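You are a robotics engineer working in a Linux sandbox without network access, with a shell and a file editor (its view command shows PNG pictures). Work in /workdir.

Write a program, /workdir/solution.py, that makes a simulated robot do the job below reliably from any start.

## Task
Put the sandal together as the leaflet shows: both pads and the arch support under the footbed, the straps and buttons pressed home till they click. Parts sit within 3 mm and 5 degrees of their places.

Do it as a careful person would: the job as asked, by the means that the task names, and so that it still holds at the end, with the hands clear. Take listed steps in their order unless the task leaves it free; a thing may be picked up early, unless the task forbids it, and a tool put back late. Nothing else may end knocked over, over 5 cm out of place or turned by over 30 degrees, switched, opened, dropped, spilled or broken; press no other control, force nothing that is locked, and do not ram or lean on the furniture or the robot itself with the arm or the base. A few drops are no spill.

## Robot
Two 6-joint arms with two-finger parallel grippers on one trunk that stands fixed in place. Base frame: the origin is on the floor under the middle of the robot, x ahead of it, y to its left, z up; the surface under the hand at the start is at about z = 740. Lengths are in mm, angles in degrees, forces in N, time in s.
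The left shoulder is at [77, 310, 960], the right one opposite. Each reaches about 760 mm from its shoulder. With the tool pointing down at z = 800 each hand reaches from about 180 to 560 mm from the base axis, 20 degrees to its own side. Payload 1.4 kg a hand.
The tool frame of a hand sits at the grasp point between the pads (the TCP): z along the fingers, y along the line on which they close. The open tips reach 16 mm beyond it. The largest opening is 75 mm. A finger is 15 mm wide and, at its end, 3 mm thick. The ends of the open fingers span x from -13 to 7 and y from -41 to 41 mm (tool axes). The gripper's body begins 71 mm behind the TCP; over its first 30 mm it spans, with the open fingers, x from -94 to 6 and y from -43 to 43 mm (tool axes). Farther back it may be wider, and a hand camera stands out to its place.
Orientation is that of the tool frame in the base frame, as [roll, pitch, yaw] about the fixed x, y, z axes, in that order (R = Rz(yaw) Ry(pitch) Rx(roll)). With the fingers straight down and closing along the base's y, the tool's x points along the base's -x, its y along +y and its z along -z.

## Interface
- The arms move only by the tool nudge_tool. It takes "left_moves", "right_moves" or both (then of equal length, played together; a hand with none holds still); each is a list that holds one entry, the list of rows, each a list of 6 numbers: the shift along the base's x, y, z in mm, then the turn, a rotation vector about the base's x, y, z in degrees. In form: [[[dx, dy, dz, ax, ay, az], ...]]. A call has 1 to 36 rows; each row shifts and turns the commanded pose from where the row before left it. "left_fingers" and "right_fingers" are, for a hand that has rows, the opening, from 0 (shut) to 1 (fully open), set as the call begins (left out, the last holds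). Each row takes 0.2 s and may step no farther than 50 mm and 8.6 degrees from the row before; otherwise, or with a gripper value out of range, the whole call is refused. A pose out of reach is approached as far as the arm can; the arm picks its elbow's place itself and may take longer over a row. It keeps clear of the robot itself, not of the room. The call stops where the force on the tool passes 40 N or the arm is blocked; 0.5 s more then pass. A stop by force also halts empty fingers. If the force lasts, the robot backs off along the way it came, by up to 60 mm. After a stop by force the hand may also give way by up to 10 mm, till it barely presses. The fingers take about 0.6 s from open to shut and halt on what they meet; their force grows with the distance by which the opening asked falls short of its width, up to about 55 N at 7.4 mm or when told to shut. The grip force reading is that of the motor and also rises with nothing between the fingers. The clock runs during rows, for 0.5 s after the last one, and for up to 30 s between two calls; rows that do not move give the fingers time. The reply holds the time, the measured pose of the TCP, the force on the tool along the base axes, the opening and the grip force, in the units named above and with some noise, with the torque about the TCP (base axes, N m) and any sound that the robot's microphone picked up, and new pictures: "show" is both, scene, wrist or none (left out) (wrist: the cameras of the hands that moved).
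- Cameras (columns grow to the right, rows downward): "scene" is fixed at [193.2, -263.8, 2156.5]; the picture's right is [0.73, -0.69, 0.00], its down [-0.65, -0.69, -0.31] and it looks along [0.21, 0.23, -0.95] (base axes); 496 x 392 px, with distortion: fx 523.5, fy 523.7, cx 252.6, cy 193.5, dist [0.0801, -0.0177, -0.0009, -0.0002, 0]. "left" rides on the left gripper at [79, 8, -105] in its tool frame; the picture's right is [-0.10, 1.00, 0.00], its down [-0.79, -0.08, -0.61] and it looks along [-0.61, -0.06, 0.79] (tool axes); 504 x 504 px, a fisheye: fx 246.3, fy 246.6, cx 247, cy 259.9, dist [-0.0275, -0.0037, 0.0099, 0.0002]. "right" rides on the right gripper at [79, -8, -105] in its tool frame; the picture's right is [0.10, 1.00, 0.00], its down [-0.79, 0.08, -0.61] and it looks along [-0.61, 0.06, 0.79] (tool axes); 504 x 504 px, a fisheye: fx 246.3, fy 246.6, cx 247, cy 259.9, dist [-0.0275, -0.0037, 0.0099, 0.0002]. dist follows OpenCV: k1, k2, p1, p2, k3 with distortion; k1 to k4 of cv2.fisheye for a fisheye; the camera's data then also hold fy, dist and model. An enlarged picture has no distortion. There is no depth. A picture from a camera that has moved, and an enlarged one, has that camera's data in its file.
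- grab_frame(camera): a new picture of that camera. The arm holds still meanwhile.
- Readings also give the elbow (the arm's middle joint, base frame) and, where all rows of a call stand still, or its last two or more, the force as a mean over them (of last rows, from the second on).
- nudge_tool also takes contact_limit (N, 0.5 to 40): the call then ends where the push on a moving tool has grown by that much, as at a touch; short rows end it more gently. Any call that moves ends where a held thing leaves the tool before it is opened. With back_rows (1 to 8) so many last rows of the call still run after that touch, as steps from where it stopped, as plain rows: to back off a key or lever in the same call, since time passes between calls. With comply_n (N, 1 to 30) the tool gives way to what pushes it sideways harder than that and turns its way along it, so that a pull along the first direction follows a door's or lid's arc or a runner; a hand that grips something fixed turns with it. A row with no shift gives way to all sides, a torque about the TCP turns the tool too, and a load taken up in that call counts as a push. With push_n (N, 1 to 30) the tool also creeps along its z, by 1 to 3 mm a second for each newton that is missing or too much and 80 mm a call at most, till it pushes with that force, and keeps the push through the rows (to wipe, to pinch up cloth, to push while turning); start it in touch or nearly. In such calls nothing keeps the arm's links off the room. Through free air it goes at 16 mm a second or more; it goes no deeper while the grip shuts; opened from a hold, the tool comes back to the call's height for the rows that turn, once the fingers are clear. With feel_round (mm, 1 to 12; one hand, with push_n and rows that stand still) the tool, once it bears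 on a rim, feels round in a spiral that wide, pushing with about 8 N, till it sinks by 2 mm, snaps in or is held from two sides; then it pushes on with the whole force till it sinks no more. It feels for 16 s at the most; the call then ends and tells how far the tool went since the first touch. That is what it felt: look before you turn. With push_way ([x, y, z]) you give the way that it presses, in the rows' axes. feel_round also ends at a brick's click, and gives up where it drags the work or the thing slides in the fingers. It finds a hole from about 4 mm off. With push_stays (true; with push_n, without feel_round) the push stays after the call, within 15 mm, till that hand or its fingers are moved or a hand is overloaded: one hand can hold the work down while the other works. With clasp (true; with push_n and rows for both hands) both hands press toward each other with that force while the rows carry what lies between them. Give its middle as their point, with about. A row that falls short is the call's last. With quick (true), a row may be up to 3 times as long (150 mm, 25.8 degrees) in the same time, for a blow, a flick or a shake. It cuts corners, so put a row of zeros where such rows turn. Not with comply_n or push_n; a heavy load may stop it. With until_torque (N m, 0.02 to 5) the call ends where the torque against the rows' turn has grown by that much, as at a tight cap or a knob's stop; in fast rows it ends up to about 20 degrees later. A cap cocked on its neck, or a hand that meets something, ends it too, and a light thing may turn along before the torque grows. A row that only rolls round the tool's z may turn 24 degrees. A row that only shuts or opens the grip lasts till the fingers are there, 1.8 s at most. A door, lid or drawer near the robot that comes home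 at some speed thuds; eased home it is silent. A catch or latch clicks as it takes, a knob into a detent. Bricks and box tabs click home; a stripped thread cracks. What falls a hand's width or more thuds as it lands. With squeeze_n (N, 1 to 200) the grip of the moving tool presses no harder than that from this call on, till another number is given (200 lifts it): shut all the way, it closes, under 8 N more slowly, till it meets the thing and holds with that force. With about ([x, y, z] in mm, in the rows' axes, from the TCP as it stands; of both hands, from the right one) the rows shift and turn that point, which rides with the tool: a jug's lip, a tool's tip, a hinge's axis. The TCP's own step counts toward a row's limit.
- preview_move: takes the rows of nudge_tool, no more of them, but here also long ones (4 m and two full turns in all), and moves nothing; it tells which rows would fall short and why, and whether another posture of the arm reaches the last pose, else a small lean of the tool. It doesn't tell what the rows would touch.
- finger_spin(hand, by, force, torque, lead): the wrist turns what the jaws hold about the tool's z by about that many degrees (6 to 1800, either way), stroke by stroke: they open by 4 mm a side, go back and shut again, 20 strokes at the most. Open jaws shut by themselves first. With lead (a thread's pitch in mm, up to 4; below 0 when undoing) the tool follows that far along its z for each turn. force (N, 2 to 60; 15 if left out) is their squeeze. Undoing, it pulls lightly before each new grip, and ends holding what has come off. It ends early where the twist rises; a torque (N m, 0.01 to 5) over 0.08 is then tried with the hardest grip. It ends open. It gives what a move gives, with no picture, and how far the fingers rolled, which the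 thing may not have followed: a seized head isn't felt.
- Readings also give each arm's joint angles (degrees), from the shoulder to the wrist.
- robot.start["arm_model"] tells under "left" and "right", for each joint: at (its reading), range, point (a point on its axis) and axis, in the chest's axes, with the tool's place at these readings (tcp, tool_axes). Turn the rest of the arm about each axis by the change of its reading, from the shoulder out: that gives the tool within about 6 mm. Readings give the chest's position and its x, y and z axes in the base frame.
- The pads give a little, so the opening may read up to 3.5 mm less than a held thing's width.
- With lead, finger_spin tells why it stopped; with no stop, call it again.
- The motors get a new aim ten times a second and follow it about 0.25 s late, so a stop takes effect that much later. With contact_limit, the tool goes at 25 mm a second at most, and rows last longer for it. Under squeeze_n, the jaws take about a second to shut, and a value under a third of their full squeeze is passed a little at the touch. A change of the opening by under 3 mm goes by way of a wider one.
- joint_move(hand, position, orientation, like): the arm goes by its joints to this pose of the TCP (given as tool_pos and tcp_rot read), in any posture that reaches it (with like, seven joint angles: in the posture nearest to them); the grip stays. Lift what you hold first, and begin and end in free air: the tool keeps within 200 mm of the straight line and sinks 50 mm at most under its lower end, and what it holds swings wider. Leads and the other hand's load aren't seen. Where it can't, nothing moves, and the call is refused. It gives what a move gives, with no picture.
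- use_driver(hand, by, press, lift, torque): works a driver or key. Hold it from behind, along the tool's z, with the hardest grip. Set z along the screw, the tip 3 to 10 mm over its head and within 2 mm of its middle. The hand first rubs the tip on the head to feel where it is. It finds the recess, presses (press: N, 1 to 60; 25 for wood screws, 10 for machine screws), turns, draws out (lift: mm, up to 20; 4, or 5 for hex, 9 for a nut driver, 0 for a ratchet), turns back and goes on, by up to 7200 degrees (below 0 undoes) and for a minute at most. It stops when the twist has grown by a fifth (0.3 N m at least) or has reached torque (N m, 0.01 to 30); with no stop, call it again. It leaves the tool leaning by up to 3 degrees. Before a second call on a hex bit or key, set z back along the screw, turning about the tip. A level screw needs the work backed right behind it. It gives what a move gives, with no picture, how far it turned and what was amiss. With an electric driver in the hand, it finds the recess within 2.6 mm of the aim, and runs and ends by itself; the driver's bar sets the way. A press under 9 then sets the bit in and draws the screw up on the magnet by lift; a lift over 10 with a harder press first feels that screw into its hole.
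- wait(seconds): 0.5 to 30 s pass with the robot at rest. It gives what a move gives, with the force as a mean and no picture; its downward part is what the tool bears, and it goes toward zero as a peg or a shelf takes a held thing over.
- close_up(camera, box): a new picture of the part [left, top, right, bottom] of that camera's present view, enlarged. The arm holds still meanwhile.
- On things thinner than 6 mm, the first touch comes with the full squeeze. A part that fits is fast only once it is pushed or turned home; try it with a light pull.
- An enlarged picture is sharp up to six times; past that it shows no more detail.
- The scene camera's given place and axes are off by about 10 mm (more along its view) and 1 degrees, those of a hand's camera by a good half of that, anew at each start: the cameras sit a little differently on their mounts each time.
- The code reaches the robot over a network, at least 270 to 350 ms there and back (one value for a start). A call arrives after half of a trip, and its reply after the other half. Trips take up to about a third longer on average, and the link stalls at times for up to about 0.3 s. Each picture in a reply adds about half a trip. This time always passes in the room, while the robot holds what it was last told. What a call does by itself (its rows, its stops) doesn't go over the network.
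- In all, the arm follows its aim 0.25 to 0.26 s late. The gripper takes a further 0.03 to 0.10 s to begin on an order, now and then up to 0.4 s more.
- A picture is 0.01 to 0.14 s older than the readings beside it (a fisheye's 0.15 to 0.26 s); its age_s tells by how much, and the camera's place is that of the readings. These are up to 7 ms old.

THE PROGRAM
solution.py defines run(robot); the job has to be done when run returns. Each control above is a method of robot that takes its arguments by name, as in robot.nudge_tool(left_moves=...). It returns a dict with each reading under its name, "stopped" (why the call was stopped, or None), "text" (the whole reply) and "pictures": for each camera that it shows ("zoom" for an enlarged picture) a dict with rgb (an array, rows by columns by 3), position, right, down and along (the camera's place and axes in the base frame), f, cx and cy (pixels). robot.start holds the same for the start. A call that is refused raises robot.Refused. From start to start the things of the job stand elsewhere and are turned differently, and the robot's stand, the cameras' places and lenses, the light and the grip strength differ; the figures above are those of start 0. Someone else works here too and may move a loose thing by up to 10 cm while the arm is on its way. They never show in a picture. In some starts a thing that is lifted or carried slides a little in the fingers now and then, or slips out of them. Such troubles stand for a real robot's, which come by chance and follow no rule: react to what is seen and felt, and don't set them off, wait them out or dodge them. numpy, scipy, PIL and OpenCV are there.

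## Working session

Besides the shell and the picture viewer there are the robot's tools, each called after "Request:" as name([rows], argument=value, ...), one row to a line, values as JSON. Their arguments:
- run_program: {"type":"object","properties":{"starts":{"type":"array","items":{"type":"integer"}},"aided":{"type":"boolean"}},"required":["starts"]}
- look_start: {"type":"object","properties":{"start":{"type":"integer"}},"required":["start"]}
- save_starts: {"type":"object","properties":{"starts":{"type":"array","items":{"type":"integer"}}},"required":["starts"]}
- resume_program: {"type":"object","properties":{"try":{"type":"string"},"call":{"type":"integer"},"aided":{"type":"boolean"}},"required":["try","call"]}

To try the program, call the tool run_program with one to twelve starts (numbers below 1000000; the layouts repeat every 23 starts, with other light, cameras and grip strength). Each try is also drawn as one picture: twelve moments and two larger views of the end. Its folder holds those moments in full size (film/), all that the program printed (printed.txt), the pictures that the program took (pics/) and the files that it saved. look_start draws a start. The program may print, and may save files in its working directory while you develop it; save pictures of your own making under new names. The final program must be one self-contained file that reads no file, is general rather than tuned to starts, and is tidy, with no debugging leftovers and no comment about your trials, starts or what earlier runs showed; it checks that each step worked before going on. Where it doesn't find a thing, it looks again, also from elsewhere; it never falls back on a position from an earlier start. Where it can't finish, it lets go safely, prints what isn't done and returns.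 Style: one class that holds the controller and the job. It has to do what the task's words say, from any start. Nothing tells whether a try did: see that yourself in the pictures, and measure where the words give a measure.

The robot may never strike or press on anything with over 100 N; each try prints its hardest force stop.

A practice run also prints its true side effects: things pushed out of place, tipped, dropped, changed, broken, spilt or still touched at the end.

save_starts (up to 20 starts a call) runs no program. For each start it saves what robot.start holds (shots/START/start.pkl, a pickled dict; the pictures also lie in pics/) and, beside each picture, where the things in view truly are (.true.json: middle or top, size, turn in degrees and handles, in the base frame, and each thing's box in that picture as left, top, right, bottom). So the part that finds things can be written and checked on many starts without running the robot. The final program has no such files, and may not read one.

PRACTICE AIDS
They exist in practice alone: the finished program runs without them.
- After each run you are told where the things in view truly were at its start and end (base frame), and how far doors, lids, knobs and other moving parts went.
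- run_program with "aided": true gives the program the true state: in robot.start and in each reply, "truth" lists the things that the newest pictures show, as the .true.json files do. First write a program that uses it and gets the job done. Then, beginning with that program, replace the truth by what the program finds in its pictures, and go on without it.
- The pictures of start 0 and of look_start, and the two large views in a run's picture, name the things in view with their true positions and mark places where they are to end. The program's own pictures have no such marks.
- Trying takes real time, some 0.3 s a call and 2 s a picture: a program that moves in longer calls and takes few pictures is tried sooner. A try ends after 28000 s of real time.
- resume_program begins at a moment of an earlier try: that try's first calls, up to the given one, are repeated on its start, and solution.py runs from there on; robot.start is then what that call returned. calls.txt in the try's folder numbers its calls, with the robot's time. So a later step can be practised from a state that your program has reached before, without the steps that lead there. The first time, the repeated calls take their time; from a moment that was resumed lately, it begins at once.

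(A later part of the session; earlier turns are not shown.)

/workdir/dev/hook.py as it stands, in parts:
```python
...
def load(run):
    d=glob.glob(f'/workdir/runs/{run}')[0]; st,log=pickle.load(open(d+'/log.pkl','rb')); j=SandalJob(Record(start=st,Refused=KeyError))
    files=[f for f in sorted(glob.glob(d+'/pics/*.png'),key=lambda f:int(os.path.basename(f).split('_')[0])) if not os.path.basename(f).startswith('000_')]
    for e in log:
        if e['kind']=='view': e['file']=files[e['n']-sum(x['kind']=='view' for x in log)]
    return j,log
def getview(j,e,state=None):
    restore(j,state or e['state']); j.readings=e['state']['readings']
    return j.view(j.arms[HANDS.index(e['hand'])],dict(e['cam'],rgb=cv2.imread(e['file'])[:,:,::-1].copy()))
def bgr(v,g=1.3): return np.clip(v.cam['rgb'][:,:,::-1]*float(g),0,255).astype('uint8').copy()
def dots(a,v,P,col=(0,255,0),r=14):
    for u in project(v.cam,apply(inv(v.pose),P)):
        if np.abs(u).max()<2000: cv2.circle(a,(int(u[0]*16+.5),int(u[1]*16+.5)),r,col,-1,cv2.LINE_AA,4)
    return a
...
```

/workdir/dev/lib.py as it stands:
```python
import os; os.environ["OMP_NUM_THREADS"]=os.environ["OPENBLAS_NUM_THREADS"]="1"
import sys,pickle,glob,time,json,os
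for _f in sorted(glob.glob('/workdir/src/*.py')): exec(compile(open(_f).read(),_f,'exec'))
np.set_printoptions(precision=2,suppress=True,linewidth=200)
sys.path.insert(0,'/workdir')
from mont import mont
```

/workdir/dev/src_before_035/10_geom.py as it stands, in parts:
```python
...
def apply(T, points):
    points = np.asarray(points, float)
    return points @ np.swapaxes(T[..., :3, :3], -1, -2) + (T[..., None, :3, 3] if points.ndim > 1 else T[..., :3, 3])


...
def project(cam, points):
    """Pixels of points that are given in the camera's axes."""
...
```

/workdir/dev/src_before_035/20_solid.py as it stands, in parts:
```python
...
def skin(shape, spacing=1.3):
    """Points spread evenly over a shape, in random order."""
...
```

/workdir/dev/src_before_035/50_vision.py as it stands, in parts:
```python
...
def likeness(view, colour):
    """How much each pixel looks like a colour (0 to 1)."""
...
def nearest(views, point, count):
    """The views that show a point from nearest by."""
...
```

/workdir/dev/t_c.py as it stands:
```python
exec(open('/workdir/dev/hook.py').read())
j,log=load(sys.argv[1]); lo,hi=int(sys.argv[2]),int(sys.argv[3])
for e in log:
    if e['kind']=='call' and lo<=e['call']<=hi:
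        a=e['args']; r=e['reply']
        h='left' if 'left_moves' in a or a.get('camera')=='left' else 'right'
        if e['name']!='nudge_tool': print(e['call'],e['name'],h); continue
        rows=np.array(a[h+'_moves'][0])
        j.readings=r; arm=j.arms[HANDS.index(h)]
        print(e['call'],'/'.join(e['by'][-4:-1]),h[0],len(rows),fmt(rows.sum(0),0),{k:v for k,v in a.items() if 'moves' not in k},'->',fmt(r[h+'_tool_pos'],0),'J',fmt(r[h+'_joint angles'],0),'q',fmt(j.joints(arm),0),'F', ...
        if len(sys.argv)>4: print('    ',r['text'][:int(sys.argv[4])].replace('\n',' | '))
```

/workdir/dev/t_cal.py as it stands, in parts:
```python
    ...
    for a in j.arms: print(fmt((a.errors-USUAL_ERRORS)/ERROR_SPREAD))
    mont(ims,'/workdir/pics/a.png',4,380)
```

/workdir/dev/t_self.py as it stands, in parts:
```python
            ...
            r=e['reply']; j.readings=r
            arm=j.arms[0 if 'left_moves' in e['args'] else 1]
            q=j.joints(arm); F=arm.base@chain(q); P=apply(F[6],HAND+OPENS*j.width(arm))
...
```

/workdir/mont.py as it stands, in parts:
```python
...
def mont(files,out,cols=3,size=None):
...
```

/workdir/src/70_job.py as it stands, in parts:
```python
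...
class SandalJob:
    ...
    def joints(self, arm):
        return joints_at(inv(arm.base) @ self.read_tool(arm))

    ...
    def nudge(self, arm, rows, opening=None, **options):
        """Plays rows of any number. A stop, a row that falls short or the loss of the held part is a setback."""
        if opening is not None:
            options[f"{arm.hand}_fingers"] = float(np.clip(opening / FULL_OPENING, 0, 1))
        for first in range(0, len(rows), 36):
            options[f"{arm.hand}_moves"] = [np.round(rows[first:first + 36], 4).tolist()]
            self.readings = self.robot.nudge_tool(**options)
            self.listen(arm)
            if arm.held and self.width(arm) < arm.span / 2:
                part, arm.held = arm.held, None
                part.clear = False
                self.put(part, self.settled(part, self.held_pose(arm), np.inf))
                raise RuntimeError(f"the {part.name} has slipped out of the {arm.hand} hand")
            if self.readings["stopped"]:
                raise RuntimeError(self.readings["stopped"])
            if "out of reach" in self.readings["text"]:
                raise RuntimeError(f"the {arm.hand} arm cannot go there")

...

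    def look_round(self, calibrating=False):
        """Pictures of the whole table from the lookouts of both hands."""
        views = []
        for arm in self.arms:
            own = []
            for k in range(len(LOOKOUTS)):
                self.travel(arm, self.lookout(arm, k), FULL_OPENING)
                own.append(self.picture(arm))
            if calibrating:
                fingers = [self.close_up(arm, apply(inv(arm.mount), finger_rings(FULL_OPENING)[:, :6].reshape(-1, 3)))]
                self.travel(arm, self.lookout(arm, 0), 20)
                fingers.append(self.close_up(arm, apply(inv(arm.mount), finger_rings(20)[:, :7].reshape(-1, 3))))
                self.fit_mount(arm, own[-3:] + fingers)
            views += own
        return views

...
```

Request:
run_program(starts=[328,329,330,331], aided=true)

```text
start 328: the program ran to its end; ended at 1522 s after 604 calls; force stops 0; side effects: none; picture: runs/035_start328/film.png
truly, at the start (base frame, mm): sandal outsole middle [451.0, 14.0, 749.0], turned 2.0 degrees; heel pad middle [464.0, 212.0, 754.0], turned -36.0 degrees; ball pad middle [374.0, 242.0, 756.0], turned -12.0 degrees; arch support middle [544.0, 234.0, 747.0], turned -101.0 degrees; footbed middle [503.0, 426.0, 758.0], turned -179.0 degrees; instep strap middle [600.0, -453.0, 751.0], turned 90.0 degrees; middle strap middle [518.0, -143.0, 780.0], turned -74.0 degrees; toe strap middle [387.0, -408.0, 771.0], turned 98.0 degrees; strap button middle [260.0, -248.0, 755.0], turned 180.0 degrees; strap button middle [327.0, -103.0, 746.0], turned -134.0 degrees; footbed board middle [388.0, 358.0, 744.0], turned -90.0 degrees; strap board middle [388.0, -262.0, 750.0], turned -90.0 degrees
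truly, at the end (base frame, mm): sandal outsole middle [356.0, 41.0, 749.0], turned 150.0 degrees; footbed middle [355.0, 41.0, 761.0], turned 150.0 degrees; instep strap middle [364.0, 45.0, 792.0], turned 150.0 degrees; middle strap middle [322.0, 61.0, 785.0], turned -30.0 degrees; toe strap middle [282.0, 80.0, 776.0], turned 151.0 degrees; strap button middle [322.0, 61.0, 822.0], turned 124.0 degrees; strap button middle [363.0, 45.0, 837.0], turned -103.0 degrees; strap board middle [388.0, -262.0, 750.0], turned -90.0 degrees; footbed board middle [388.0, 358.0, 744.0], turned -90.0 degrees
Setback: fake ball pad.
FAULT put_aside
Setback: fake jam.
FAULT button of the middle strap slip
Setback: fake slip.
FAULT button of the instep strap off
Setback: the button of the instep strap does not sit in its place.
The sandal is put together.

start 329: the program ran to its end; ended at 1704 s after 672 calls; force stops 0; side effects: none; picture: runs/035_start329/film.png
truly, at the start (base frame, mm): sandal outsole middle [561.0, -154.0, 749.0], turned 94.0 degrees; heel pad middle [332.0, 355.0, 747.0], turned -49.0 degrees; ball pad middle [438.0, 377.0, 747.0], turned -169.0 degrees; arch support middle [371.0, 250.0, 756.0], turned 93.0 degrees; footbed middle [474.0, 144.0, 758.0], turned -82.0 degrees; instep strap middle [357.0, -394.0, 792.0], turned 128.0 degrees; middle strap middle [402.0, -223.0, 751.0], turned -78.0 degrees; toe strap middle [388.0, -593.0, 771.0], turned -38.0 degrees; strap button middle [566.0, -503.0, 755.0], turned 155.0 degrees; strap button middle [575.0, -599.0, 755.0], turned 49.0 degrees; footbed board middle [438.0, 158.0, 744.0], turned -90.0 degrees; strap board middle [438.0, -466.0, 750.0], turned -89.0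 degrees
truly, at the end (base frame, mm): sandal outsole middle [436.0, -74.0, 749.0], turned 1.0 degrees; footbed middle [436.0, -74.0, 761.0], turned 1.0 degrees; instep strap middle [357.0, -394.0, 792.0], turned 128.0 degrees; middle strap middle [353.0, -529.0, 760.0], turned 19.0 degrees; toe strap middle [520.0, -70.0, 776.0], turned 1.0 degrees; strap button middle [566.0, -503.0, 755.0], turned 155.0 degrees; strap button middle [575.0, -599.0, 755.0], turned 49.0 degrees; strap board middle [438.0, -466.0, 750.0], turned -89.0 degrees; footbed board middle [438.0, 158.0, 744.0], turned -90.0 degrees
Setback: the footbed has slipped out of the left hand.
Setback: fake footbed.
FAULT put_aside
Setback: fake jam.
Setback: the right arm cannot go there.
Setback: the middle strap is not where it was seen.
Setback: the middle strap is not where it was seen.
Setback: the middle strap is not where it was seen.
Setback: the middle strap is not where it was seen.
Setback: the left arm cannot go there.
Setback: the left arm cannot go there.
Setback: the middle strap is not where it was seen.
Not done: middle strap, instep strap, button of the middle strap, button of the instep strap

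start 330: the program ran to its end; ended at 2090 s after 858 calls; force stops 0; side effects: none; picture: runs/035_start330/film.png
truly, at the start (base frame, mm): sandal outsole middle [440.0, -38.0, 749.0], turned -90.0 degrees; heel pad middle [290.0, -91.0, 747.0], turned -92.0 degrees; ball pad middle [308.0, 345.0, 756.0], turned -51.0 degrees; arch support middle [292.0, 49.0, 747.0], turned -135.0 degrees; footbed middle [531.0, 295.0, 758.0], turned 148.0 degrees; instep strap middle [569.0, -241.0, 783.0], turned -180.0 degrees; middle strap middle [299.0, -237.0, 785.0], turned 85.0 degrees; toe strap middle [398.0, -349.0, 775.0], turned -132.0 degrees; strap button middle [227.0, -369.0, 746.0], turned 50.0 degrees; strap button middle [516.0, -357.0, 755.0], turned -112.0 degrees; footbed board middle [399.0, 281.0, 744.0], turned -98.0 degrees; strap board middle [388.0, -362.0, 750.0], turned -90.0 degrees; sandal leaflet middle [699.0, -160.0, 873.0], turned -90.0 degrees
truly, at the end (base frame, mm): sandal outsole middle [430.0, -26.0, 749.0], turned -120.0 degrees; footbed middle [430.0, -27.0, 761.0], turned -120.0 degrees; instep strap middle [426.0, -19.0, 792.0], turned -120.0 degrees; middle strap middle [410.0, -60.0, 785.0], turned 61.0 degrees; toe strap middle [391.0, -100.0, 776.0], turned -120.0 degrees; strap button middle [410.0, -60.0, 822.0], turned 106.0 degrees; strap button middle [426.0, -19.0, 836.0], turned 132.0 degrees; strap board middle [388.0, -362.0, 750.0], turned -90.0 degrees; footbed board middle [399.0, 281.0, 744.0], turned -98.0 degrees
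Setback: the heel pad does not go into its place.
Setback: the ball pad is not where it was seen.
Setback: the ball pad does not sit in its place.
Setback: fake toe strap.
FAULT put_aside
Setback: fake jam.
FAULT button of the middle strap slip
Setback: fake slip.
FAULT button of the instep strap off
Setback: the button of the instep strap does not sit in its place.
The sandal is put together.

start 331: the program ran to its end; ended at 3373 s after 1284 calls; force stops 0; side effects: sa middle button on the floor; picture: runs/035_start331/film.png
truly, at the start (base frame, mm): sandal outsole middle [482.0, -126.0, 749.0], turned 91.0 degrees; heel pad middle [334.0, 4.0, 747.0], turned -15.0 degrees; ball pad middle [448.0, 449.0, 747.0], turned 84.0 degrees; arch support middle [487.0, 59.0, 754.0], turned -127.0 degrees; footbed middle [635.0, 177.0, 757.0], turned -106.0 degrees; instep strap middle [683.0, -321.0, 783.0], turned -144.0 degrees; middle strap middle [526.0, -545.0, 780.0], turned 140.0 degrees; toe strap middle [652.0, -163.0, 766.0], turned 50.0 degrees; strap button middle [557.0, -461.0, 755.0], turned 57.0 degrees; strap button middle [434.0, -402.0, 755.0], turned 155.0 degrees; strap board middle [507.0, -415.0, 750.0], turned -91.0 degrees; footbed board middle [488.0, 208.0, 744.0], turned -90.0 degrees
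truly, at the end (base frame, mm): sandal outsole middle [447.0, -127.0, 749.0], turned 46.0 degrees; footbed middle [447.0, -127.0, 761.0], turned 45.0 degrees; instep strap middle [449.0, -135.0, 792.0], turned 46.0 degrees; middle strap middle [475.0, -99.0, 785.0], turned -134.0 degrees; toe strap middle [504.0, -65.0, 776.0], turned 45.0 degrees; strap button middle [475.0, -99.0, 822.0], turned 117.0 degrees; strap button middle [194.0, -320.0, 6.0], turned -26.0 degrees; footbed board middle [488.0, 208.0, 744.0], turned -90.0 degrees; strap board middle [507.0, -415.0, 750.0], turned -91.0 degrees
Setback: the ball pad is not where it was seen.
Setback: fake instep strap.
FAULT put_aside
Setback: fake jam.
FAULT button of the middle strap off
Setback: the button of the middle strap does not sit in its place.
Setback: the button of the middle strap does not sit in its place.
Setback: something has popped out.
Setback: the button of the middle strap is not where it was seen.
Setback: the button of the instep strap is not where it was seen.
Setback: the button of the instep strap is not where it was seen.
Setback: the button of the instep strap is not where it was seen.
Setback: the button of the instep strap is not where it was seen.
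Setback: the button of the instep strap is not where it was seen.
Setback: the button of the instep strap is not where it was seen.
Setback: the button of the instep strap is not where it was seen.
Setback: the button of the instep strap is not where it was seen.
Not done: button of the instep strap
```

```bash
cd /workdir; grep -n "" runs/035_start329/notes.txt | sed -n '/toe  check/,$p' | cut -c1-190 | head -120
```

```text
153:#359 toe  check  off=1.95 share=0.99
154:#363 midd locate d[1.9 0.1 -0.9 0.8 -0.7 0.2] tilt 90 share=0.91 merit=208.89
155:#363 midd plan  hand=1 k=581 cost=27.96 ease=0.04 skew=0.32
156:#366 midd pregrasp d[-1.0 -1.7 1.2 -0.1 -0.1 0.2] tilt 90 share=0.84 merit=199.56
157:#370 midd closed w 5.3 off=[-0.3 -0.1 -1.   0.1 -0.  -0.1] opening=17.21
158:#372 midd grip [-0.3 0.2 -0.4 1.6 -0.3 2.6] share=0.66 merit=46.83
159:#372 midd place  place=42 goals=1 cost=26.37
160:#375 midd grip [-0.1 0.1 0.4 -0.3 0.0 -0.1] share=0.76 merit=77.18
161:#378 midd place  place=5 goals=0 cost=0.00
162:#382 midd grip [-0.8 1.0 1.1 -0.3 0.1 -0.3] share=0.89 merit=67.00
163:#384 midd down [3.6 0.3 2.6 0.4 -1.6 1.0] F[-2 0 7]
164:#384 midd leave  opening=37.30 nearness=[10. 16. 24.] costs=[0. 0. 0.]
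165:#421 outs find  score=0.52 at=[427. -85. 742.]
166:#421 midd find  score=0.10 at=[ 709. -694.  744.]
167:#421 inst find  score=0.67 at=[ 341. -402.  748.]
168:#421 bmid find  score=0.40 at=[ 547. -515.  747.]
169:#421 bins find  score=0.34 at=[ 554. -612.  745.]
170:#421 outs survey 
171:#421 outs work [354 -156 740] cost=26.29 stay=26.29
172:#425 outs locate d[1.7 0.8 -0.6 -0.6 -0.8 -0.2] tilt 0 share=0.84 merit=107.24
173:#429 toe  align  share=0.76 merit=86.92
174:#429 toe  align  share=0.78 merit=82.84
175:#429 toe  check  off=2.06 share=0.97
176:#433 midd locate d[4.7 0.9 -1.8 7.1 0.5 -0.2] tilt 0 share=0.14 merit=-167.22
177:#468 outs find  score=0.55 at=[428. -85. 742.]
178:#468 midd find  score=0.12 at=[ 650. -635.  742.]
179:#468 inst find  score=0.66 at=[ 340. -401.  748.]
180:#468 bmid find  score=0.41 at=[ 548. -516.  746.]
181:#468 bins find  score=0.35 at=[ 555. -613.  744.]
182:#468 outs survey 
183:#468 outs work [354 -156 740] cost=26.03 stay=26.04
184:#472 outs locate d[0.9 1.5 0.0 -0.6 -0.5 -0.1] tilt 0 share=0.86 merit=114.57
185:#476 toe  align  share=0.82 merit=97.31
186:#476 toe  align  share=0.76 merit=74.69
187:#476 toe  check  off=1.97 share=0.99
188:#480 midd locate d[3.2 -3.9 -9.1 -8.2 0.7 4.4] tilt 0 share=0.09 merit=-186.46
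189:#515 outs find  score=0.56 at=[427. -85. 742.]
190:#515 midd find  score=0.12 at=[ 678. -731.  754.]
191:#515 inst find  score=0.64 at=[ 340. -401.  749.]
192:#515 bmid find  score=0.41 at=[ 547. -516.  746.]
193:#515 bins find  score=0.33 at=[ 553. -612.  746.]
194:#515 outs survey 
195:#515 outs work [354 -156 740] cost=26.45 stay=26.46
196:#519 outs locate d[1.8 0.4 -0.4 -0.4 -0.9 -0.2] tilt 0 share=0.86 merit=115.83
197:#523 toe  align  share=0.84 merit=103.76
198:#523 toe  align  share=0.76 merit=74.78
199:#523 toe  check  off=2.14 share=0.98
200:#527 midd locate d[-1.4 0.2 1.5 -85.2 39.4 -2.2] tilt 177 share=0.15 merit=-153.83
201:#562 outs find  score=0.51 at=[427. -85. 741.]
202:#562 midd find  score=0.08 at=[173. 367. 742.]
203:#562 inst find  score=0.66 at=[ 340. -402.  749.]
204:#562 bmid find  score=0.40 at=[ 546. -515.  748.]
205:#562 bins find  score=0.32 at=[ 554. -613.  745.]
206:#562 outs survey 
207:#562 outs work [402 -108 740] cost=14.55 stay=27.40
208:#566 outs locate d[1.1 0.8 -0.2 -0.5 -0.6 -0.0] tilt 0 share=0.84 merit=108.51
209:#570 toe  align  share=0.85 merit=106.33
210:#570 toe  align  share=0.76 merit=77.26
211:#570 toe  check  off=1.99 share=0.98
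212:#575 midd locate d[1.6 12.2 5.3 -2.0 -6.7 2.2] tilt 0 share=0.38 merit=-48.14
213:#609 outs find  score=0.52 at=[427. -85. 742.]
214:#609 midd find  score=0.11 at=[168. 312. 737.]
215:#609 inst find  score=0.65 at=[ 340. -402.  749.]
216:#609 bmid find  score=0.42 at=[ 546. -514.  749.]
217:#609 bins find  score=0.36 at=[ 553. -613.  745.]
218:#609 outs survey 
219:#609 outs work [402 -108 740] cost=17.08 stay=26.92
220:#613 outs locate d[1.5 0.7 -0.8 -0.4 -0.6 -0.2] tilt 0 share=0.84 merit=109.16
221:#617 toe  align  share=0.83 merit=107.20
222:#617 toe  align  share=0.76 merit=74.54
223:#617 toe  check  off=1.77 share=0.98
224:#656 outs find  score=0.53 at=[427. -85. 741.]
225:#656 midd find  score=0.09 at=[165. 270. 740.]
226:#656 inst find  score=0.65 at=[ 341. -402.  749.]
227:#656 bmid find  score=0.43 at=[ 546. -515.  748.]
228:#656 bins find  score=0.34 at=[ 553. -612.  746.]
229:#656 outs survey 
230:#656 outs work [402 -108 740] cost=15.48 stay=23.39
231:#660 outs locate d[1.5 0.4 -0.4 -0.5 -0.9 -0.2] tilt 0 share=0.85 merit=111.26
232:#664 toe  align  share=0.83 merit=97.22
233:#664 toe  align  share=0.74 merit=67.78
234:#664 toe  check  off=1.96 share=0.97
235:#669 midd locate d[1.1 5.5 -5.9 0.3 -4.5 -0.1] tilt 7 share=0.29 merit=-88.39
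```

View /workdir/runs/035_start329/film.png

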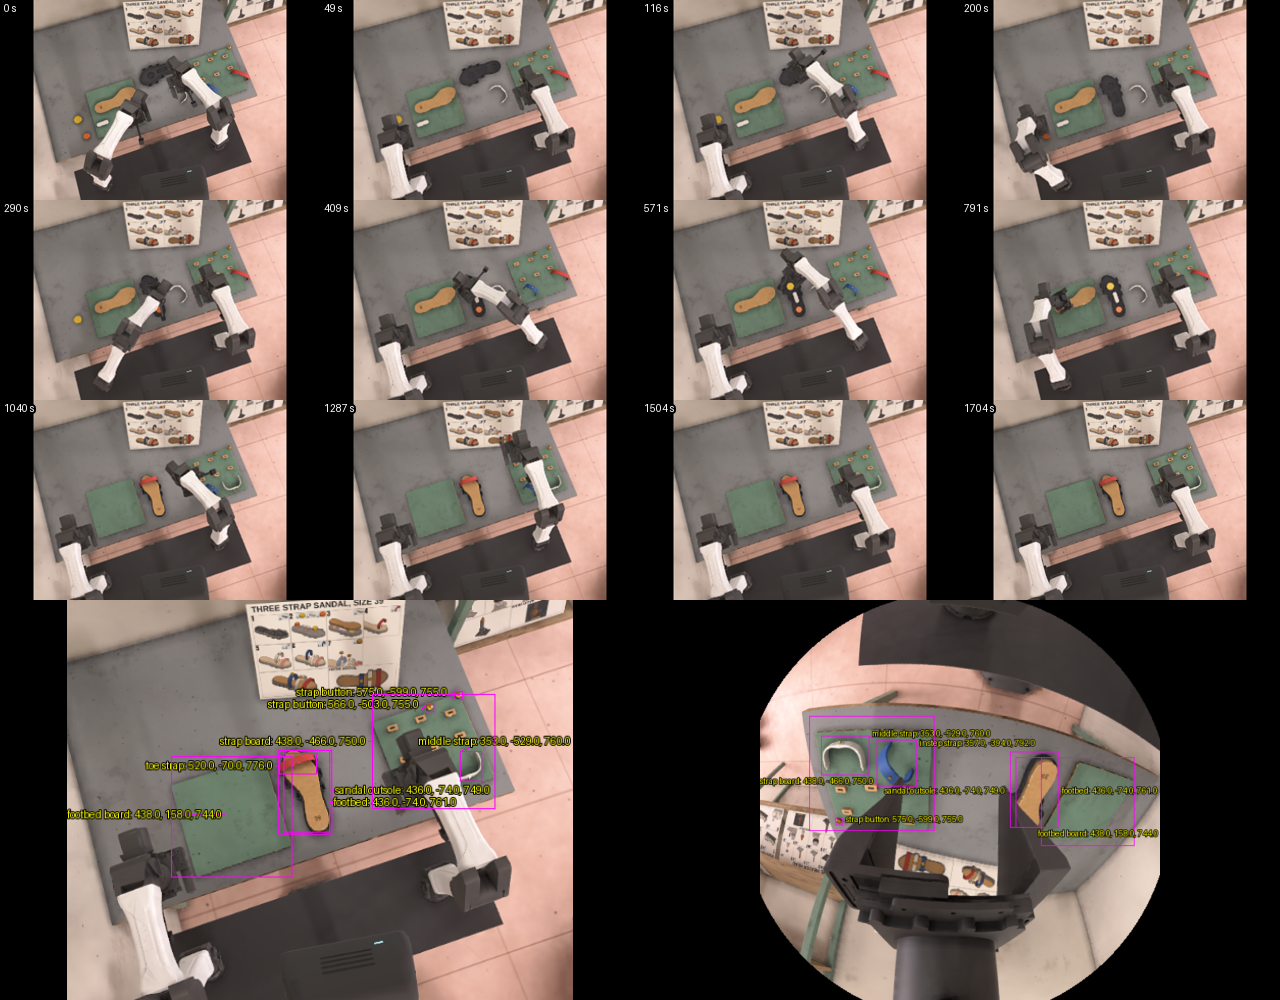

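```bash
cd /workdir; cat > dev/t_sv.py <<'EOF'
# t_sv.py run call colour : survey views ending at call, with likeness
exec(open('/workdir/dev/hook.py').read())
j,log=load(sys.argv[1]); c=int(sys.argv[2]); col=sys.argv[3]
es=[x for x in log if x['kind']=='view' and x['call']<=c and 'look_round' in x['by'] and x['cam'].get('model')=='fisheye'][-16:]
vs=[getview(j,e) for e in es]; ims=[]
part=next(p for p in j.parts if p.name.startswith(sys.argv[4])); m=apply(part.pose,part.middle); print(m, [a.grey for a in j.arms])
for v in nearest(vs,m,6):
    u=project(v.cam,apply(inv(v.pose),m))[0].astype(int); a=bgr(v,1.0); dots(a,v,apply(part.pose,part.skin[:30]),r=8); L=np.repeat((likeness(v,col)*255).astype('uint8')[...,None],3,2); L[v.mask>0]=(80,0,0)
    x,y=np.clip(u-90,0,324); ims+= [cv2.resize(b[y:y+180,x:x+180],(400,400)) for b in (a,L)]
mont(ims,'/workdir/pics/a.png',4,300)
EOF
python dev/t_sv.py 035_start329 421 white middle; python dev/t_c.py 035_start329 372 380 400
```

```text
[ 333.6  -532.27  760.93] [array([126., 120., 117.]), array([125., 117., 113.])]
372 close_up right
373 travel/follow_route/drive r 28 [-98 360 20 -43 -75 65] {} -> [346 164 820] J [73 52 0 89 12 129 -113] q [73 52 75 25 39 -113] F [-0 -0 3] w 5.3
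     time: 952.4 | left_tool_pos: [234.7, 309.8, 1014.6] | left_tcp_rot: [177.8, -0.2, 179.3] | left_force: [0.1, 0.6, -0.4] | left_torque: [-0.02, -0.02, 0.03] | left_gripper_width: 75.0 | left_grasp_force: 0.0 | left_joint angles: [-0.8, -11.0, 0.0, 106.7, 84.5, 92.2, -1.4] | left_elbow: [29.9, 299.8, 1217.1] | right_tool_pos: [345.6, 163.7, 819.9] | right_tcp_rot: [-162.9, -44.0, -11.3] | right_force: [-0.5, -0.2, 2.6] | r
374 set_down/close_in/drive r 3 [0 1 -7 0 -0 -0] {} -> [346 164 813] J [73 53 0 89 10 129 -113] q [73 53 75 24 39 -113] F [-0 -5 3] w 5.3
     time: 953.8 | left_tool_pos: [234.7, 309.8, 1014.6] | left_tcp_rot: [177.8, -0.2, 179.3] | left_force: [0.1, 0.4, 0.1] | left_torque: [-0.05, 0.0, 0.03] | left_gripper_width: 75.0 | left_grasp_force: 0.2 | left_joint angles: [-0.8, -11.0, 0.0, 106.7, 84.5, 92.2, -1.4] | left_elbow: [29.9, 299.8, 1217.1] | right_tool_pos: [345.5, 164.3, 812.7] | right_tcp_rot: [-163.0, -44.1, -11.0] | right_force: [-0.3, -4.9, 3.4] | righ
375 close_up right
376 set_down/close_in/drive r 3 [-1 0 -8 0 -1 0] {} -> [344 164 805] J [73 54 0 90 8 130 -114] q [73 54 76 22 40 -113] F [-2 -8 3] w 5.3
     time: 957.5 | left_tool_pos: [234.7, 309.8, 1014.6] | left_tcp_rot: [177.8, -0.2, 179.3] | left_force: [0.0, 0.1, -0.3] | left_torque: [-0.04, -0.03, 0.02] | left_gripper_width: 75.0 | left_grasp_force: 0.0 | left_joint angles: [-0.8, -11.0, 0.0, 106.7, 84.5, 92.2, -1.5] | left_elbow: [29.9, 299.8, 1217.1] | right_tool_pos: [343.7, 164.5, 805.1] | right_tcp_rot: [-162.6, -44.7, -11.0] | right_force: [-1.5, -7.5, 3.1] | r
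377 bring/set_down/press r 10 [0 0 0 0 0 0] {'push_n': 6, 'push_way': [0, 0, -1]} -> [345 165 794] J [73 56 0 89 5 131 -113] q [73 57 75 19 41 -113] F [-1 -2 4] w 5.3
     time: 959.5 | left_tool_pos: [234.7, 309.9, 1014.6] | left_tcp_rot: [177.8, -0.2, 179.3] | left_force: [-0.8, 0.4, 0.3] | left_mean force: [-0.15, -0.23, 0.13] | left_torque: [-0.01, 0.01, 0.08] | left_gripper_width: 75.0 | left_grasp_force: 0.1 | left_joint angles: [-0.8, -11.0, 0.0, 106.7, 84.5, 92.2, -1.5] | left_elbow: [29.9, 299.8, 1217.1] | right_tool_pos: [345.2, 165.2, 793.7] | right_tcp_rot: [-161.7, -45.7, -1
378 attempt/free_hands/drive r 1 [-0 -2 24 -1 0 -0] {} -> [346 166 812] J [73 54 0 90 7 131 -113] q [73 54 76 20 41 -113] F [2 6 -3] w 5.3
     time: 960.6 | left_tool_pos: [234.6, 309.9, 1014.7] | left_tcp_rot: [177.8, -0.2, 179.3] | left_force: [-0.6, -0.7, 0.2] | left_torque: [0.0, -0.03, 0.0] | left_gripper_width: 75.0 | left_grasp_force: 0.1 | left_joint angles: [-0.8, -11.0, 0.0, 106.7, 84.5, 92.2, -1.5] | left_elbow: [29.9, 299.8, 1217.1] | right_tool_pos: [345.6, 165.5, 812.5] | right_tcp_rot: [-160.7, -45.7, -12.8] | right_force: [1.7, 6.0, -3.0] | righ
379 travel/follow_route/drive r 36 [14 -673 113 66 8 -164] {} -> [354 -508 924] J [-44 2 0 121 26 62 -33] q [-44 2 107 40 -28 -33] F [-0 1 2] w 5.3
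     time: 969.7 | left_tool_pos: [234.6, 309.9, 1014.7] | left_tcp_rot: [177.8, -0.2, 179.3] | left_force: [0.2, 0.0, -0.3] | left_torque: [-0.03, -0.05, 0.03] | left_gripper_width: 75.0 | left_grasp_force: 0.0 | left_joint angles: [-0.8, -11.0, 0.0, 106.7, 84.5, 92.2, -1.5] | left_elbow: [29.9, 299.8, 1217.1] | right_tool_pos: [353.8, -508.2, 924.4] | right_tcp_rot: [176.6, 40.9, 175.7] | right_force: [-0.1, 0.9, 1.6] | rig
380 travel/follow_route/drive r 6 [-11 -85 -123 -6 -6 -4] {} -> [344 -592 800] J [-55 25 0 130 -12 57 -39] q [-55 25 116 2 -33 -39] F [-1 -1 4] w 5.3
     time: 971.7 | left_tool_pos: [234.6, 309.9, 1014.7] | left_tcp_rot: [177.8, -0.2, 179.3] | left_force: [-0.3, -0.5, -0.1] | left_torque: [-0.01, -0.04, 0.0] | left_gripper_width: 75.0 | left_grasp_force: 0.0 | left_joint angles: [-0.8, -11.0, 0.0, 106.7, 84.5, 92.2, -1.5] | left_elbow: [29.9, 299.8, 1217.1] | right_tool_pos: [344.3, -592.5, 800.1] | right_tcp_rot: [-175.6, 47.7, 177.4] | right_force: [-0.8, -1.0, 3.5] | 
```

View /workdir/pics/a.png

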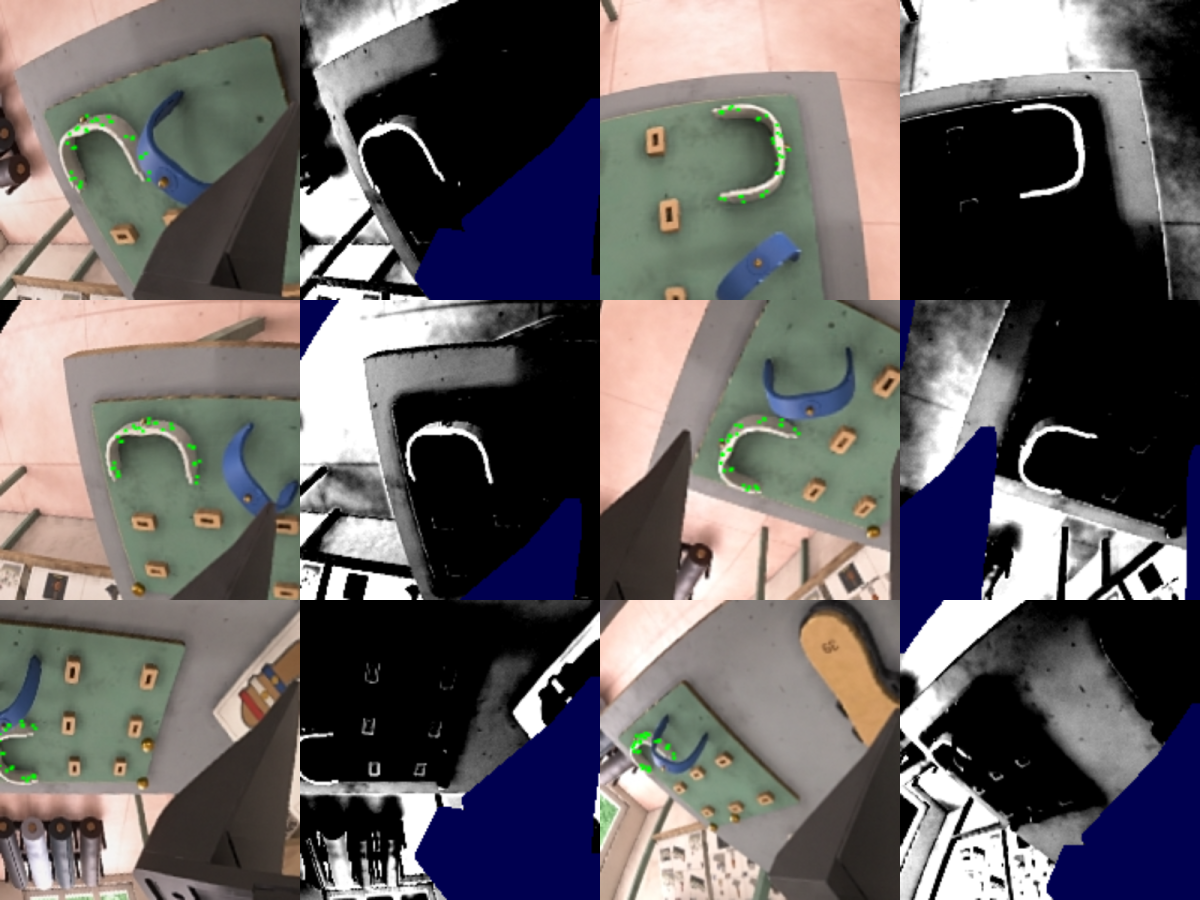

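```bash
cd /workdir; python - <<'EOF'
exec(open('/workdir/dev/hook.py').read())
j,log=load('035_start329')
for e in log:
    if e['kind']=='call' and 'out of reach' in e['reply'].get('text',''):
        t=e['reply']['text']; print(e['call'],e['by'],[l for l in t.split('\n') if 'out of reach' in l]); h='left' if 'left_moves' in e['args'] else 'right'; j.readings=e['reply']; print(e['reply'][h+'_joint angles'], j.joints(j.arms[HANDS.index(h)]), e['reply'][h+'_tool_pos'])
EOF
```

```text
377 ['assemble', 'bring', 'set_down', 'press', 'nudge'] ["right hand out of reach, approached as far as the arm can: row 6 (row 6: the arm would meet the robot's body; short by 0.0 mm and 0.0 degrees)"]
[73.2, 56.5, 0.0, 89.1, 5.3, 130.7, -113.4] [  73.29   56.5    75.38   19.12   40.7  -113.34] [345.2, 165.2, 793.7]
621 ['inspect', 'travel', 'follow_route', 'drive', 'nudge'] ["left hand out of reach, approached as far as the arm can: row 18 (row 18: the arm would meet the robot's body; short by 1.0 mm and 3.0 degrees)"]
[-16.7, -21.9, 0.0, 138.7, 71.0, 92.0, 40.0] [ 16.65 -21.96 124.97  84.83  -2.01 -40.12] [163.1, 307.5, 913.5]
622 ['run', 'attempt', 'free_hands', 'drive', 'nudge'] ["left hand out of reach, approached as far as the arm can: row 1 (row 1: the arm would meet the robot's body; short by 21.0 mm and 1.0 degrees)"]
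[-16.6, -21.9, 0.0, 138.7, 71.0, 92.0, 40.6] [ 16.66 -21.98 124.99  84.85  -1.95 -40.6 ] [163.3, 307.1, 913.5]
```

```bash
cd /workdir; grep -c "cannot go there" runs/0[23]*/printed.txt | grep -v ":0"; echo; grep -H " find " runs/02[4-9]*/notes.txt runs/03*/notes.txt | awk '{split($4,a,"="); if (a[2]<0.28) print}' | sed 's/runs\///; s/\/notes.txt//' | grep -v "034_\|035_" | cut -c1-100 | head -70; cat dev/t_bench.py
```

```text
runs/030_start306/printed.txt:1
runs/035_start329/printed.txt:3

024_start219:#559 midd find  score=0.20 at=[284. -22. 756.]
028_start230:#212 outs find  score=0.11 at=[465.  -6. 743.]
028_start230:#265 outs find  score=0.08 at=[444. -95. 744.]
028_start230:#304 outs find  score=0.06 at=[447.  -7. 742.]
028_start232:#500 toe  find  score=0.04 at=[ 694. -265.  799.]
028_start232:#547 toe  find  score=0.06 at=[ 738. -310.  739.]
028_start232:#594 toe  find  score=0.05 at=[ 688. -355.  796.]
028_start232:#641 toe  find  score=0.04 at=[691. -44. 798.]
028_start234:#112 heel find  score=0.22 at=[429.  -3. 751.]
028_start242:#150 outs find  score=0.17 at=[561. -11. 744.]
033_start317:#40 outs find  score=0.14 at=[585.   6. 742.]
033_start317:#89 outs find  score=0.13 at=[522.  23. 744.]
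033_start317:#174 outs find  score=0.14 at=[432.  54. 745.]
033_start317:#238 outs find  score=0.15 at=[431.  54. 746.]
033_start317:#302 outs find  score=0.16 at=[428.  54. 747.]
033_start317:#348 outs find  score=0.15 at=[429.  54. 747.]
033_start317:#499 outs find  score=0.14 at=[430.  55. 747.]
033_start317:#597 outs find  score=0.15 at=[431.  56. 747.]
033_start317:#787 outs find  score=0.27 at=[437.  52. 743.]
033_start318:#242 outs find  score=0.04 at=[ 461. -161.  741.]
033_start318:#281 outs find  score=0.04 at=[498. -87. 746.]
033_start318:#320 outs find  score=0.04 at=[ 500. -212.  747.]
033_start318:#359 outs find  score=0.04 at=[ 510. -250.  741.]
033_start318:#398 outs find  score=0.03 at=[ 457. -231.  740.]
033_start318:#437 outs find  score=0.03 at=[ 466. -108.  749.]
033_start318:#476 outs find  score=0.03 at=[ 399. -137.  740.]
# t_bench.py globs : re-run find_part for chosen colours on all logged surveys, against truth
exec(open('/workdir/dev/hook.py').read())
def surveys(run):
    j,log=load(run); tr={}; prev=None
    for i,e in enumerate(log):
        if e['kind']=='call':
            T=e['reply'].get('truth') or []
            for t in T:
                if 'button' not in t['name']: tr[t['name']]=t
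        if e['kind']=='survey':
            V=[x for x in log[:i] if x['kind']=='view' and 'look_round' in x['by'] and x['cam'].get('model')=='fisheye'][-16:]
            views=[getview(j,x,e['state']) for x in V]
            restore(j,e['state']); old={p.name:p.pose for p in j.parts}
            before=V[0]['state']['parts']
            for p,d in zip(j.parts,before): p.pose=d['pose']
            yield j,e,views,dict(tr),old
def evaluate(run,names):
    for j,e,views,tr,old in surveys(run):
        tl=list(tr.values())
        if sum('board' in t['name'] for t in tl)==2: gauge(j,tl)
        else:
            for t in tl: t['c']=np.array(t['centre'])
        explain(views,j.leaflet)
        for part in sorted([j.outsole]+j.to_do(),key=lambda p:-p.radius):
            if any(n in part.name for n in names) and 'button' not in part.name:
                rec={}; j.note=lambda k,p,f: rec.update(vars(f)); t0=time.time()
                T=j.find_part(part,views); j.put(part,T)
                try: t=match(part,tl)
                except ValueError: continue
                yield run,e['call'],part.name,norm(apply(T,part.middle)-t['c']),norm(apply(old[part.name],part.middle)-t['c']),rec['score'],time.time()-t0
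            else: j.put(part,old[part.name])
            for f in j.with_contents(part): explain(views,f)
if __name__=='__main__':
    names=sys.argv[1].split(','); R=[]
    for g in sys.argv[2:]:
        for d in sorted(glob.glob(f'/workdir/runs/{g}/log.pkl')):
            for r in evaluate(d.split('/')[-2],names):
                R.append(r)
                if abs(r[3]-r[4])>4 or r[5]<0.36: print('%s #%d %s d %.0f was %.0f score %.2f %.1fs'%r,flush=True)
    for n in sorted({r[2] for r in R}):
        S=np.array([r[3:] for r in R if r[2]==n]); print(n,len(S),'bad',(S[:,0]>12).sum(),'score',np.percentile(S[:,2],[5,25,50]),'time %.1f'%S[:,3].mean())
```

```bash
cd /workdir; sed -n '1,200p' runs/035_start330/notes.txt | grep -v " find \|align" | cut -c1-150 | sed -n '1,115p'
```

```text
#40 outs survey 
#40 outs work [426 -36 740] cost=22.24 stay=45.44
#44 outs locate d[2.1 1.2 -1.6 0.9 -0.5 0.2] tilt 0 share=0.90 merit=202.62
#44 outs plan  hand=1 k=480 cost=24.31 ease=2.07 skew=2.07
#47 outs pregrasp d[-2.6 -1.3 -1.5 -0.6 0.1 -0.1] tilt 1 share=0.88 merit=188.83
#51 outs closed w 67.6 off=[ 1.2 -0.3 -0.7 -0.2 -0.  -0.1] opening=75.00
#53 outs grip [-0.5 0.3 0.1 0.2 -0.0 0.2] share=0.83 merit=80.00
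#53 outs place  place=0 goals=60 cost=22.25
#56 outs grip [0.0 0.1 0.0 -0.0 -0.0 -0.1] share=0.80 merit=75.00
#58 outs down [0.3 -1.3 -3.0 0.0 -0.4 -0.1] F[0 -1 9]
#58 outs leave  opening=75.00 nearness=[12. 22. 32.] costs=[0. 0. 0.]
#65 outs locate d[2.0 -0.5 -1.0 0.0 0.4 0.1] tilt 0 share=0.94 merit=239.31
#69 heel locate d[0.8 2.1 -4.6 0.3 1.1 0.3] tilt 0 share=0.99 merit=943.00
#69 heel plan  hand=0 k=5 cost=0.03 ease=0.00 skew=0.00
#73 heel pregrasp d[0.6 -4.5 1.6 0.2 1.3 -0.3] tilt 1 share=0.95 merit=126.00
#77 heel closed w 32.6 off=[-1.  -1.3  0.6  0.   0.3  0.2] opening=43.96
#79 heel grip [-0.7 -0.1 -0.3 0.2 -0.5 0.1] share=0.89 merit=140.00
#79 heel place  place=0 goals=1 cost=0.04
#83 heel grip [0.1 0.0 -0.1 0.1 0.3 0.1] share=0.81 merit=146.00
#83 heel aim [-1.1 -2.5 2.1 -0.4 0.0 0.3] share=0.64 merit=94.94
#86 heel grip [7.3 -0.8 1.9 -4.7 -23.7 3.8] share=0.84 merit=102.00
#86 heel aim [-0.8 -3.7 3.2 -0.6 -0.0 0.3] share=0.75 merit=147.46
#90 heel ready [-0.3 0.6 10.5 -0.1 0.0 -0.1] F[-1 0 3]
#91 heel touch [-1.9 -2.1 1.4 -2.0 0.9 -0.2] F[-6 5 12]
#93 heel aim [-1.2 -2.0 -0.0 0.2 0.2 -0.2] share=0.82 merit=211.21
#93 heel entered [-1.5 -3.8 4.6 -1.7 -3.6 -179.8] F[-6 5 12]
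#97 heel grip [0.9 0.1 -0.3 -0.4 -3.6 0.2] share=0.80 merit=149.00
#97 heel aim [-0.4 -0.2 0.2 -0.6 0.4 0.3] share=0.79 merit=180.24
#102 heel ready [0.1 0.6 7.8 -0.0 0.1 -0.1] F[-7 2 3]
#103 heel touch [-1.4 -2.1 5.5 -1.9 0.9 -0.1] F[-5 5 11]
#105 heel aim [-1.1 -2.4 -0.3 0.1 0.3 -0.3] share=0.86 merit=250.91
#105 heel entered [-0.7 0.1 6.0 -2.4 -3.6 -179.5] F[-5 5 11]
#109 heel grip [0.2 0.2 -0.7 0.6 1.7 0.6] share=0.79 merit=116.00
#109 heel aim [-0.3 -0.6 -0.5 -0.4 0.6 -0.0] share=0.86 merit=218.20
#114 heel ready [-0.2 0.8 7.6 0.5 0.2 -0.0] F[1 1 5]
#115 heel touch [-1.4 -2.2 6.4 -1.5 0.7 -0.2] F[-4 4 10]
#117 heel aim [-0.0 -2.5 -1.5 -0.2 0.6 -0.7] share=0.78 merit=173.96
#117 heel entered [-1.6 -0.3 7.3 -2.9 -3.3 -179.5] F[-4 4 10]
#121 heel grip [0.3 0.1 -0.2 0.4 -1.0 0.3] share=0.75 merit=107.00
#121 heel aim [1.1 -1.3 -0.6 -0.5 0.7 -0.4] share=0.81 merit=179.80
#128 heel ready [0.3 1.0 8.9 0.3 -0.1 0.0] F[-2 0 2]
#129 heel touch [-1.3 -1.8 6.6 -1.8 0.6 -0.2] F[-5 5 11]
#131 heel aim [0.9 -2.4 -1.7 -0.1 0.6 -0.8] share=0.80 merit=188.74
#131 heel entered [-1.1 -0.7 7.6 -3.0 -3.6 -179.7] F[-5 5 11]
#133 heel place  place=30 goals=0 cost=0.00
#136 heel grip [-0.4 -0.1 0.8 0.2 -0.5 -0.2] share=0.91 merit=143.00
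#138 heel down [-1.5 -1.2 5.9 -0.2 0.9 0.2] F[-1 3 8]
#138 heel leave  opening=64.20 nearness=[35. 45. 56.] costs=[0. 0. 0.]
#174 outs survey 
#174 outs work [378 -36 740] cost=18.59 stay=24.47
#178 outs locate d[2.6 1.3 -2.4 0.5 -1.3 0.4] tilt 0 share=0.96 merit=246.90
#183 heel locate d[1.2 2.8 -2.7 7.1 -0.7 -121.1] tilt 0 share=1.00 merit=991.00
#183 heel plan  hand=0 k=5 cost=0.05 ease=0.00 skew=0.00
#186 heel pregrasp d[-0.6 -2.5 0.7 -0.1 0.1 0.1] tilt 0 share=0.99 merit=138.00
#190 heel closed w 32.4 off=[ 0.8 -1.3  0.5 -0.3 -0.1  0.2] opening=43.96
#192 heel grip [-0.6 0.1 0.2 0.5 1.6 -0.0] share=0.92 merit=153.00
#192 heel place  place=0 goals=1 cost=0.26
#196 heel grip [-0.0 0.0 0.1 0.0 0.4 0.1] share=0.85 merit=172.00
#196 heel aim [-0.1 -4.4 3.1 -0.5 -0.2 0.2] share=0.77 merit=177.91
#199 heel grip [0.1 -0.1 0.0 -0.3 -0.7 0.3] share=0.77 merit=118.00
#199 heel aim [-0.2 -3.8 2.4 -0.3 -0.2 -0.1] share=0.80 merit=195.19
#201 heel ready [-0.3 0.6 9.7 0.0 -0.2 -0.1] F[-0 0 3]
#202 heel touch [-1.0 0.1 -2.6 -0.1 0.2 0.0] F[-4 5 11]
#204 heel aim [-0.8 -4.2 0.8 -0.5 -0.1 0.1] share=0.75 merit=124.43
#204 heel entered [-0.4 0.5 -1.0 -0.1 -1.4 -165.2] F[-4 5 11]
#211 heel check  off=1.42 share=1.00
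#215 arch locate d[2.9 2.0 -5.1 -53.6 -55.9 0.5] tilt 1 share=0.99 merit=274.00
#215 arch plan  hand=1 k=318 cost=0.14 ease=0.00 skew=0.00
#219 arch pregrasp d[-0.7 2.9 -3.1 -0.5 0.1 -0.6] tilt 1 share=0.99 merit=394.00
#223 arch closed w 20.7 off=[-0.3 -0.9 -0.1  0.1 -0.1  0. ] opening=32.20
#225 arch grip [-0.6 0.4 -0.2 0.0 -0.1 0.1] share=0.87 merit=109.85
#225 arch place  place=0 goals=1 cost=0.14
#229 arch grip [0.0 -0.0 0.1 -0.0 0.1 0.0] share=0.89 merit=177.91
#229 arch aim [-0.9 5.5 -0.9 -0.4 0.1 0.2] share=0.74 merit=185.87
#232 arch grip [0.1 0.1 -0.3 0.0 0.0 -0.0] share=0.88 merit=170.00
#232 arch aim [-1.4 5.4 -0.5 -0.2 0.0 0.3] share=0.71 merit=146.36
#235 arch ready [0.3 0.2 10.1 0.3 -0.2 -0.0] F[-1 -2 2]
#236 arch touch [0.7 -0.8 -2.0 -0.1 -0.2 -0.3] F[-3 -3 9]
#238 arch aim [-0.3 4.5 -1.9 -0.4 0.2 0.2] share=0.72 merit=126.89
#238 arch entered [-0.4 0.1 -0.5 0.1 1.1 179.9] F[-3 -3 9]
#245 arch check  off=0.79 share=1.00
#250 ball locate d[0.7 1.2 -0.3 -0.6 -7.7 0.5] tilt 1 share=1.00 merit=1000.00
#250 ball plan  hand=0 k=3 cost=1.04 ease=0.00 skew=0.00
#253 ball pregrasp d[-0.0 0.0 0.0 0.0 -0.0 0.0] tilt 1 share=0.00 merit=-140.00
#287 outs survey 
#287 outs work [282 -12 740] cost=10.27 stay=15.64
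#291 outs locate d[2.5 0.8 -2.3 0.1 -1.6 0.3] tilt 0 share=0.88 merit=195.27
#296 heel check  off=1.02 share=1.00
#300 arch check  off=0.86 share=1.00
#304 ball locate d[1.3 2.0 -0.8 2.7 -8.1 0.7] tilt 1 share=1.00 merit=1000.00
#304 ball plan  hand=0 k=3 cost=1.37 ease=0.00 skew=0.00
#307 ball pregrasp d[-0.1 -1.3 0.2 0.2 -0.1 -0.2] tilt 1 share=0.97 merit=132.00
#311 ball closed w 40.0 off=[-0.5 -0.2 -1.7  0.2  0.1 -0.3] opening=51.97
#313 ball grip [-0.8 -0.2 1.3 -0.3 0.9 -0.0] share=0.69 merit=69.00
#313 ball place  place=0 goals=1 cost=1.27
#317 ball grip [0.4 -0.1 1.1 -0.6 -2.6 -0.4] share=0.80 merit=152.00
#317 ball aim [0.3 -3.0 1.9 -1.1 0.2 0.3] share=0.76 merit=111.90
#320 ball grip [0.1 0.2 0.2 0.9 -0.7 0.1] share=0.81 merit=139.00
#320 ball aim [-0.0 -2.8 1.8 -1.6 0.1 0.1] share=0.81 merit=103.32
#327 ball ready [0.0 -0.6 9.6 -0.1 0.0 -0.0] F[-3 2 2]
#328 ball touch [-0.9 -0.4 -0.6 -0.5 0.7 0.1] F[1 4 10]
#330 ball aim [-0.6 -2.3 0.0 -1.0 -0.3 0.0] share=0.85 merit=124.23
#330 ball entered [-0.3 -0.9 1.2 -1.3 -0.6 -59.9] F[1 4 10]
#337 ball check  off=5.75 share=1.00
#342 ball check  off=5.58 share=1.00
#377 outs survey 
#377 outs work [282 -12 740] cost=10.33 stay=19.62
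#381 outs locate d[2.4 1.4 -2.5 0.2 -1.6 0.3] tilt 0 share=0.85 merit=172.12
#385 heel check  off=1.43 share=1.00
#389 arch check  off=0.75 share=1.00
#394 ball locate d[2.3 -0.2 -1.3 -4.2 -2.8 0.8] tilt 8 share=0.93 merit=842.00
#398 ball check  off=5.95 share=1.00
#403 ball check  off=5.72 share=1.00
#403 ball plan  hand=1 k=5 cost=0.00 ease=0.00 skew=0.00
#406 ball pregrasp d[0.1 -0.8 -4.6 -0.2 -0.2 0.3] tilt 8 share=0.88 merit=99.00
```

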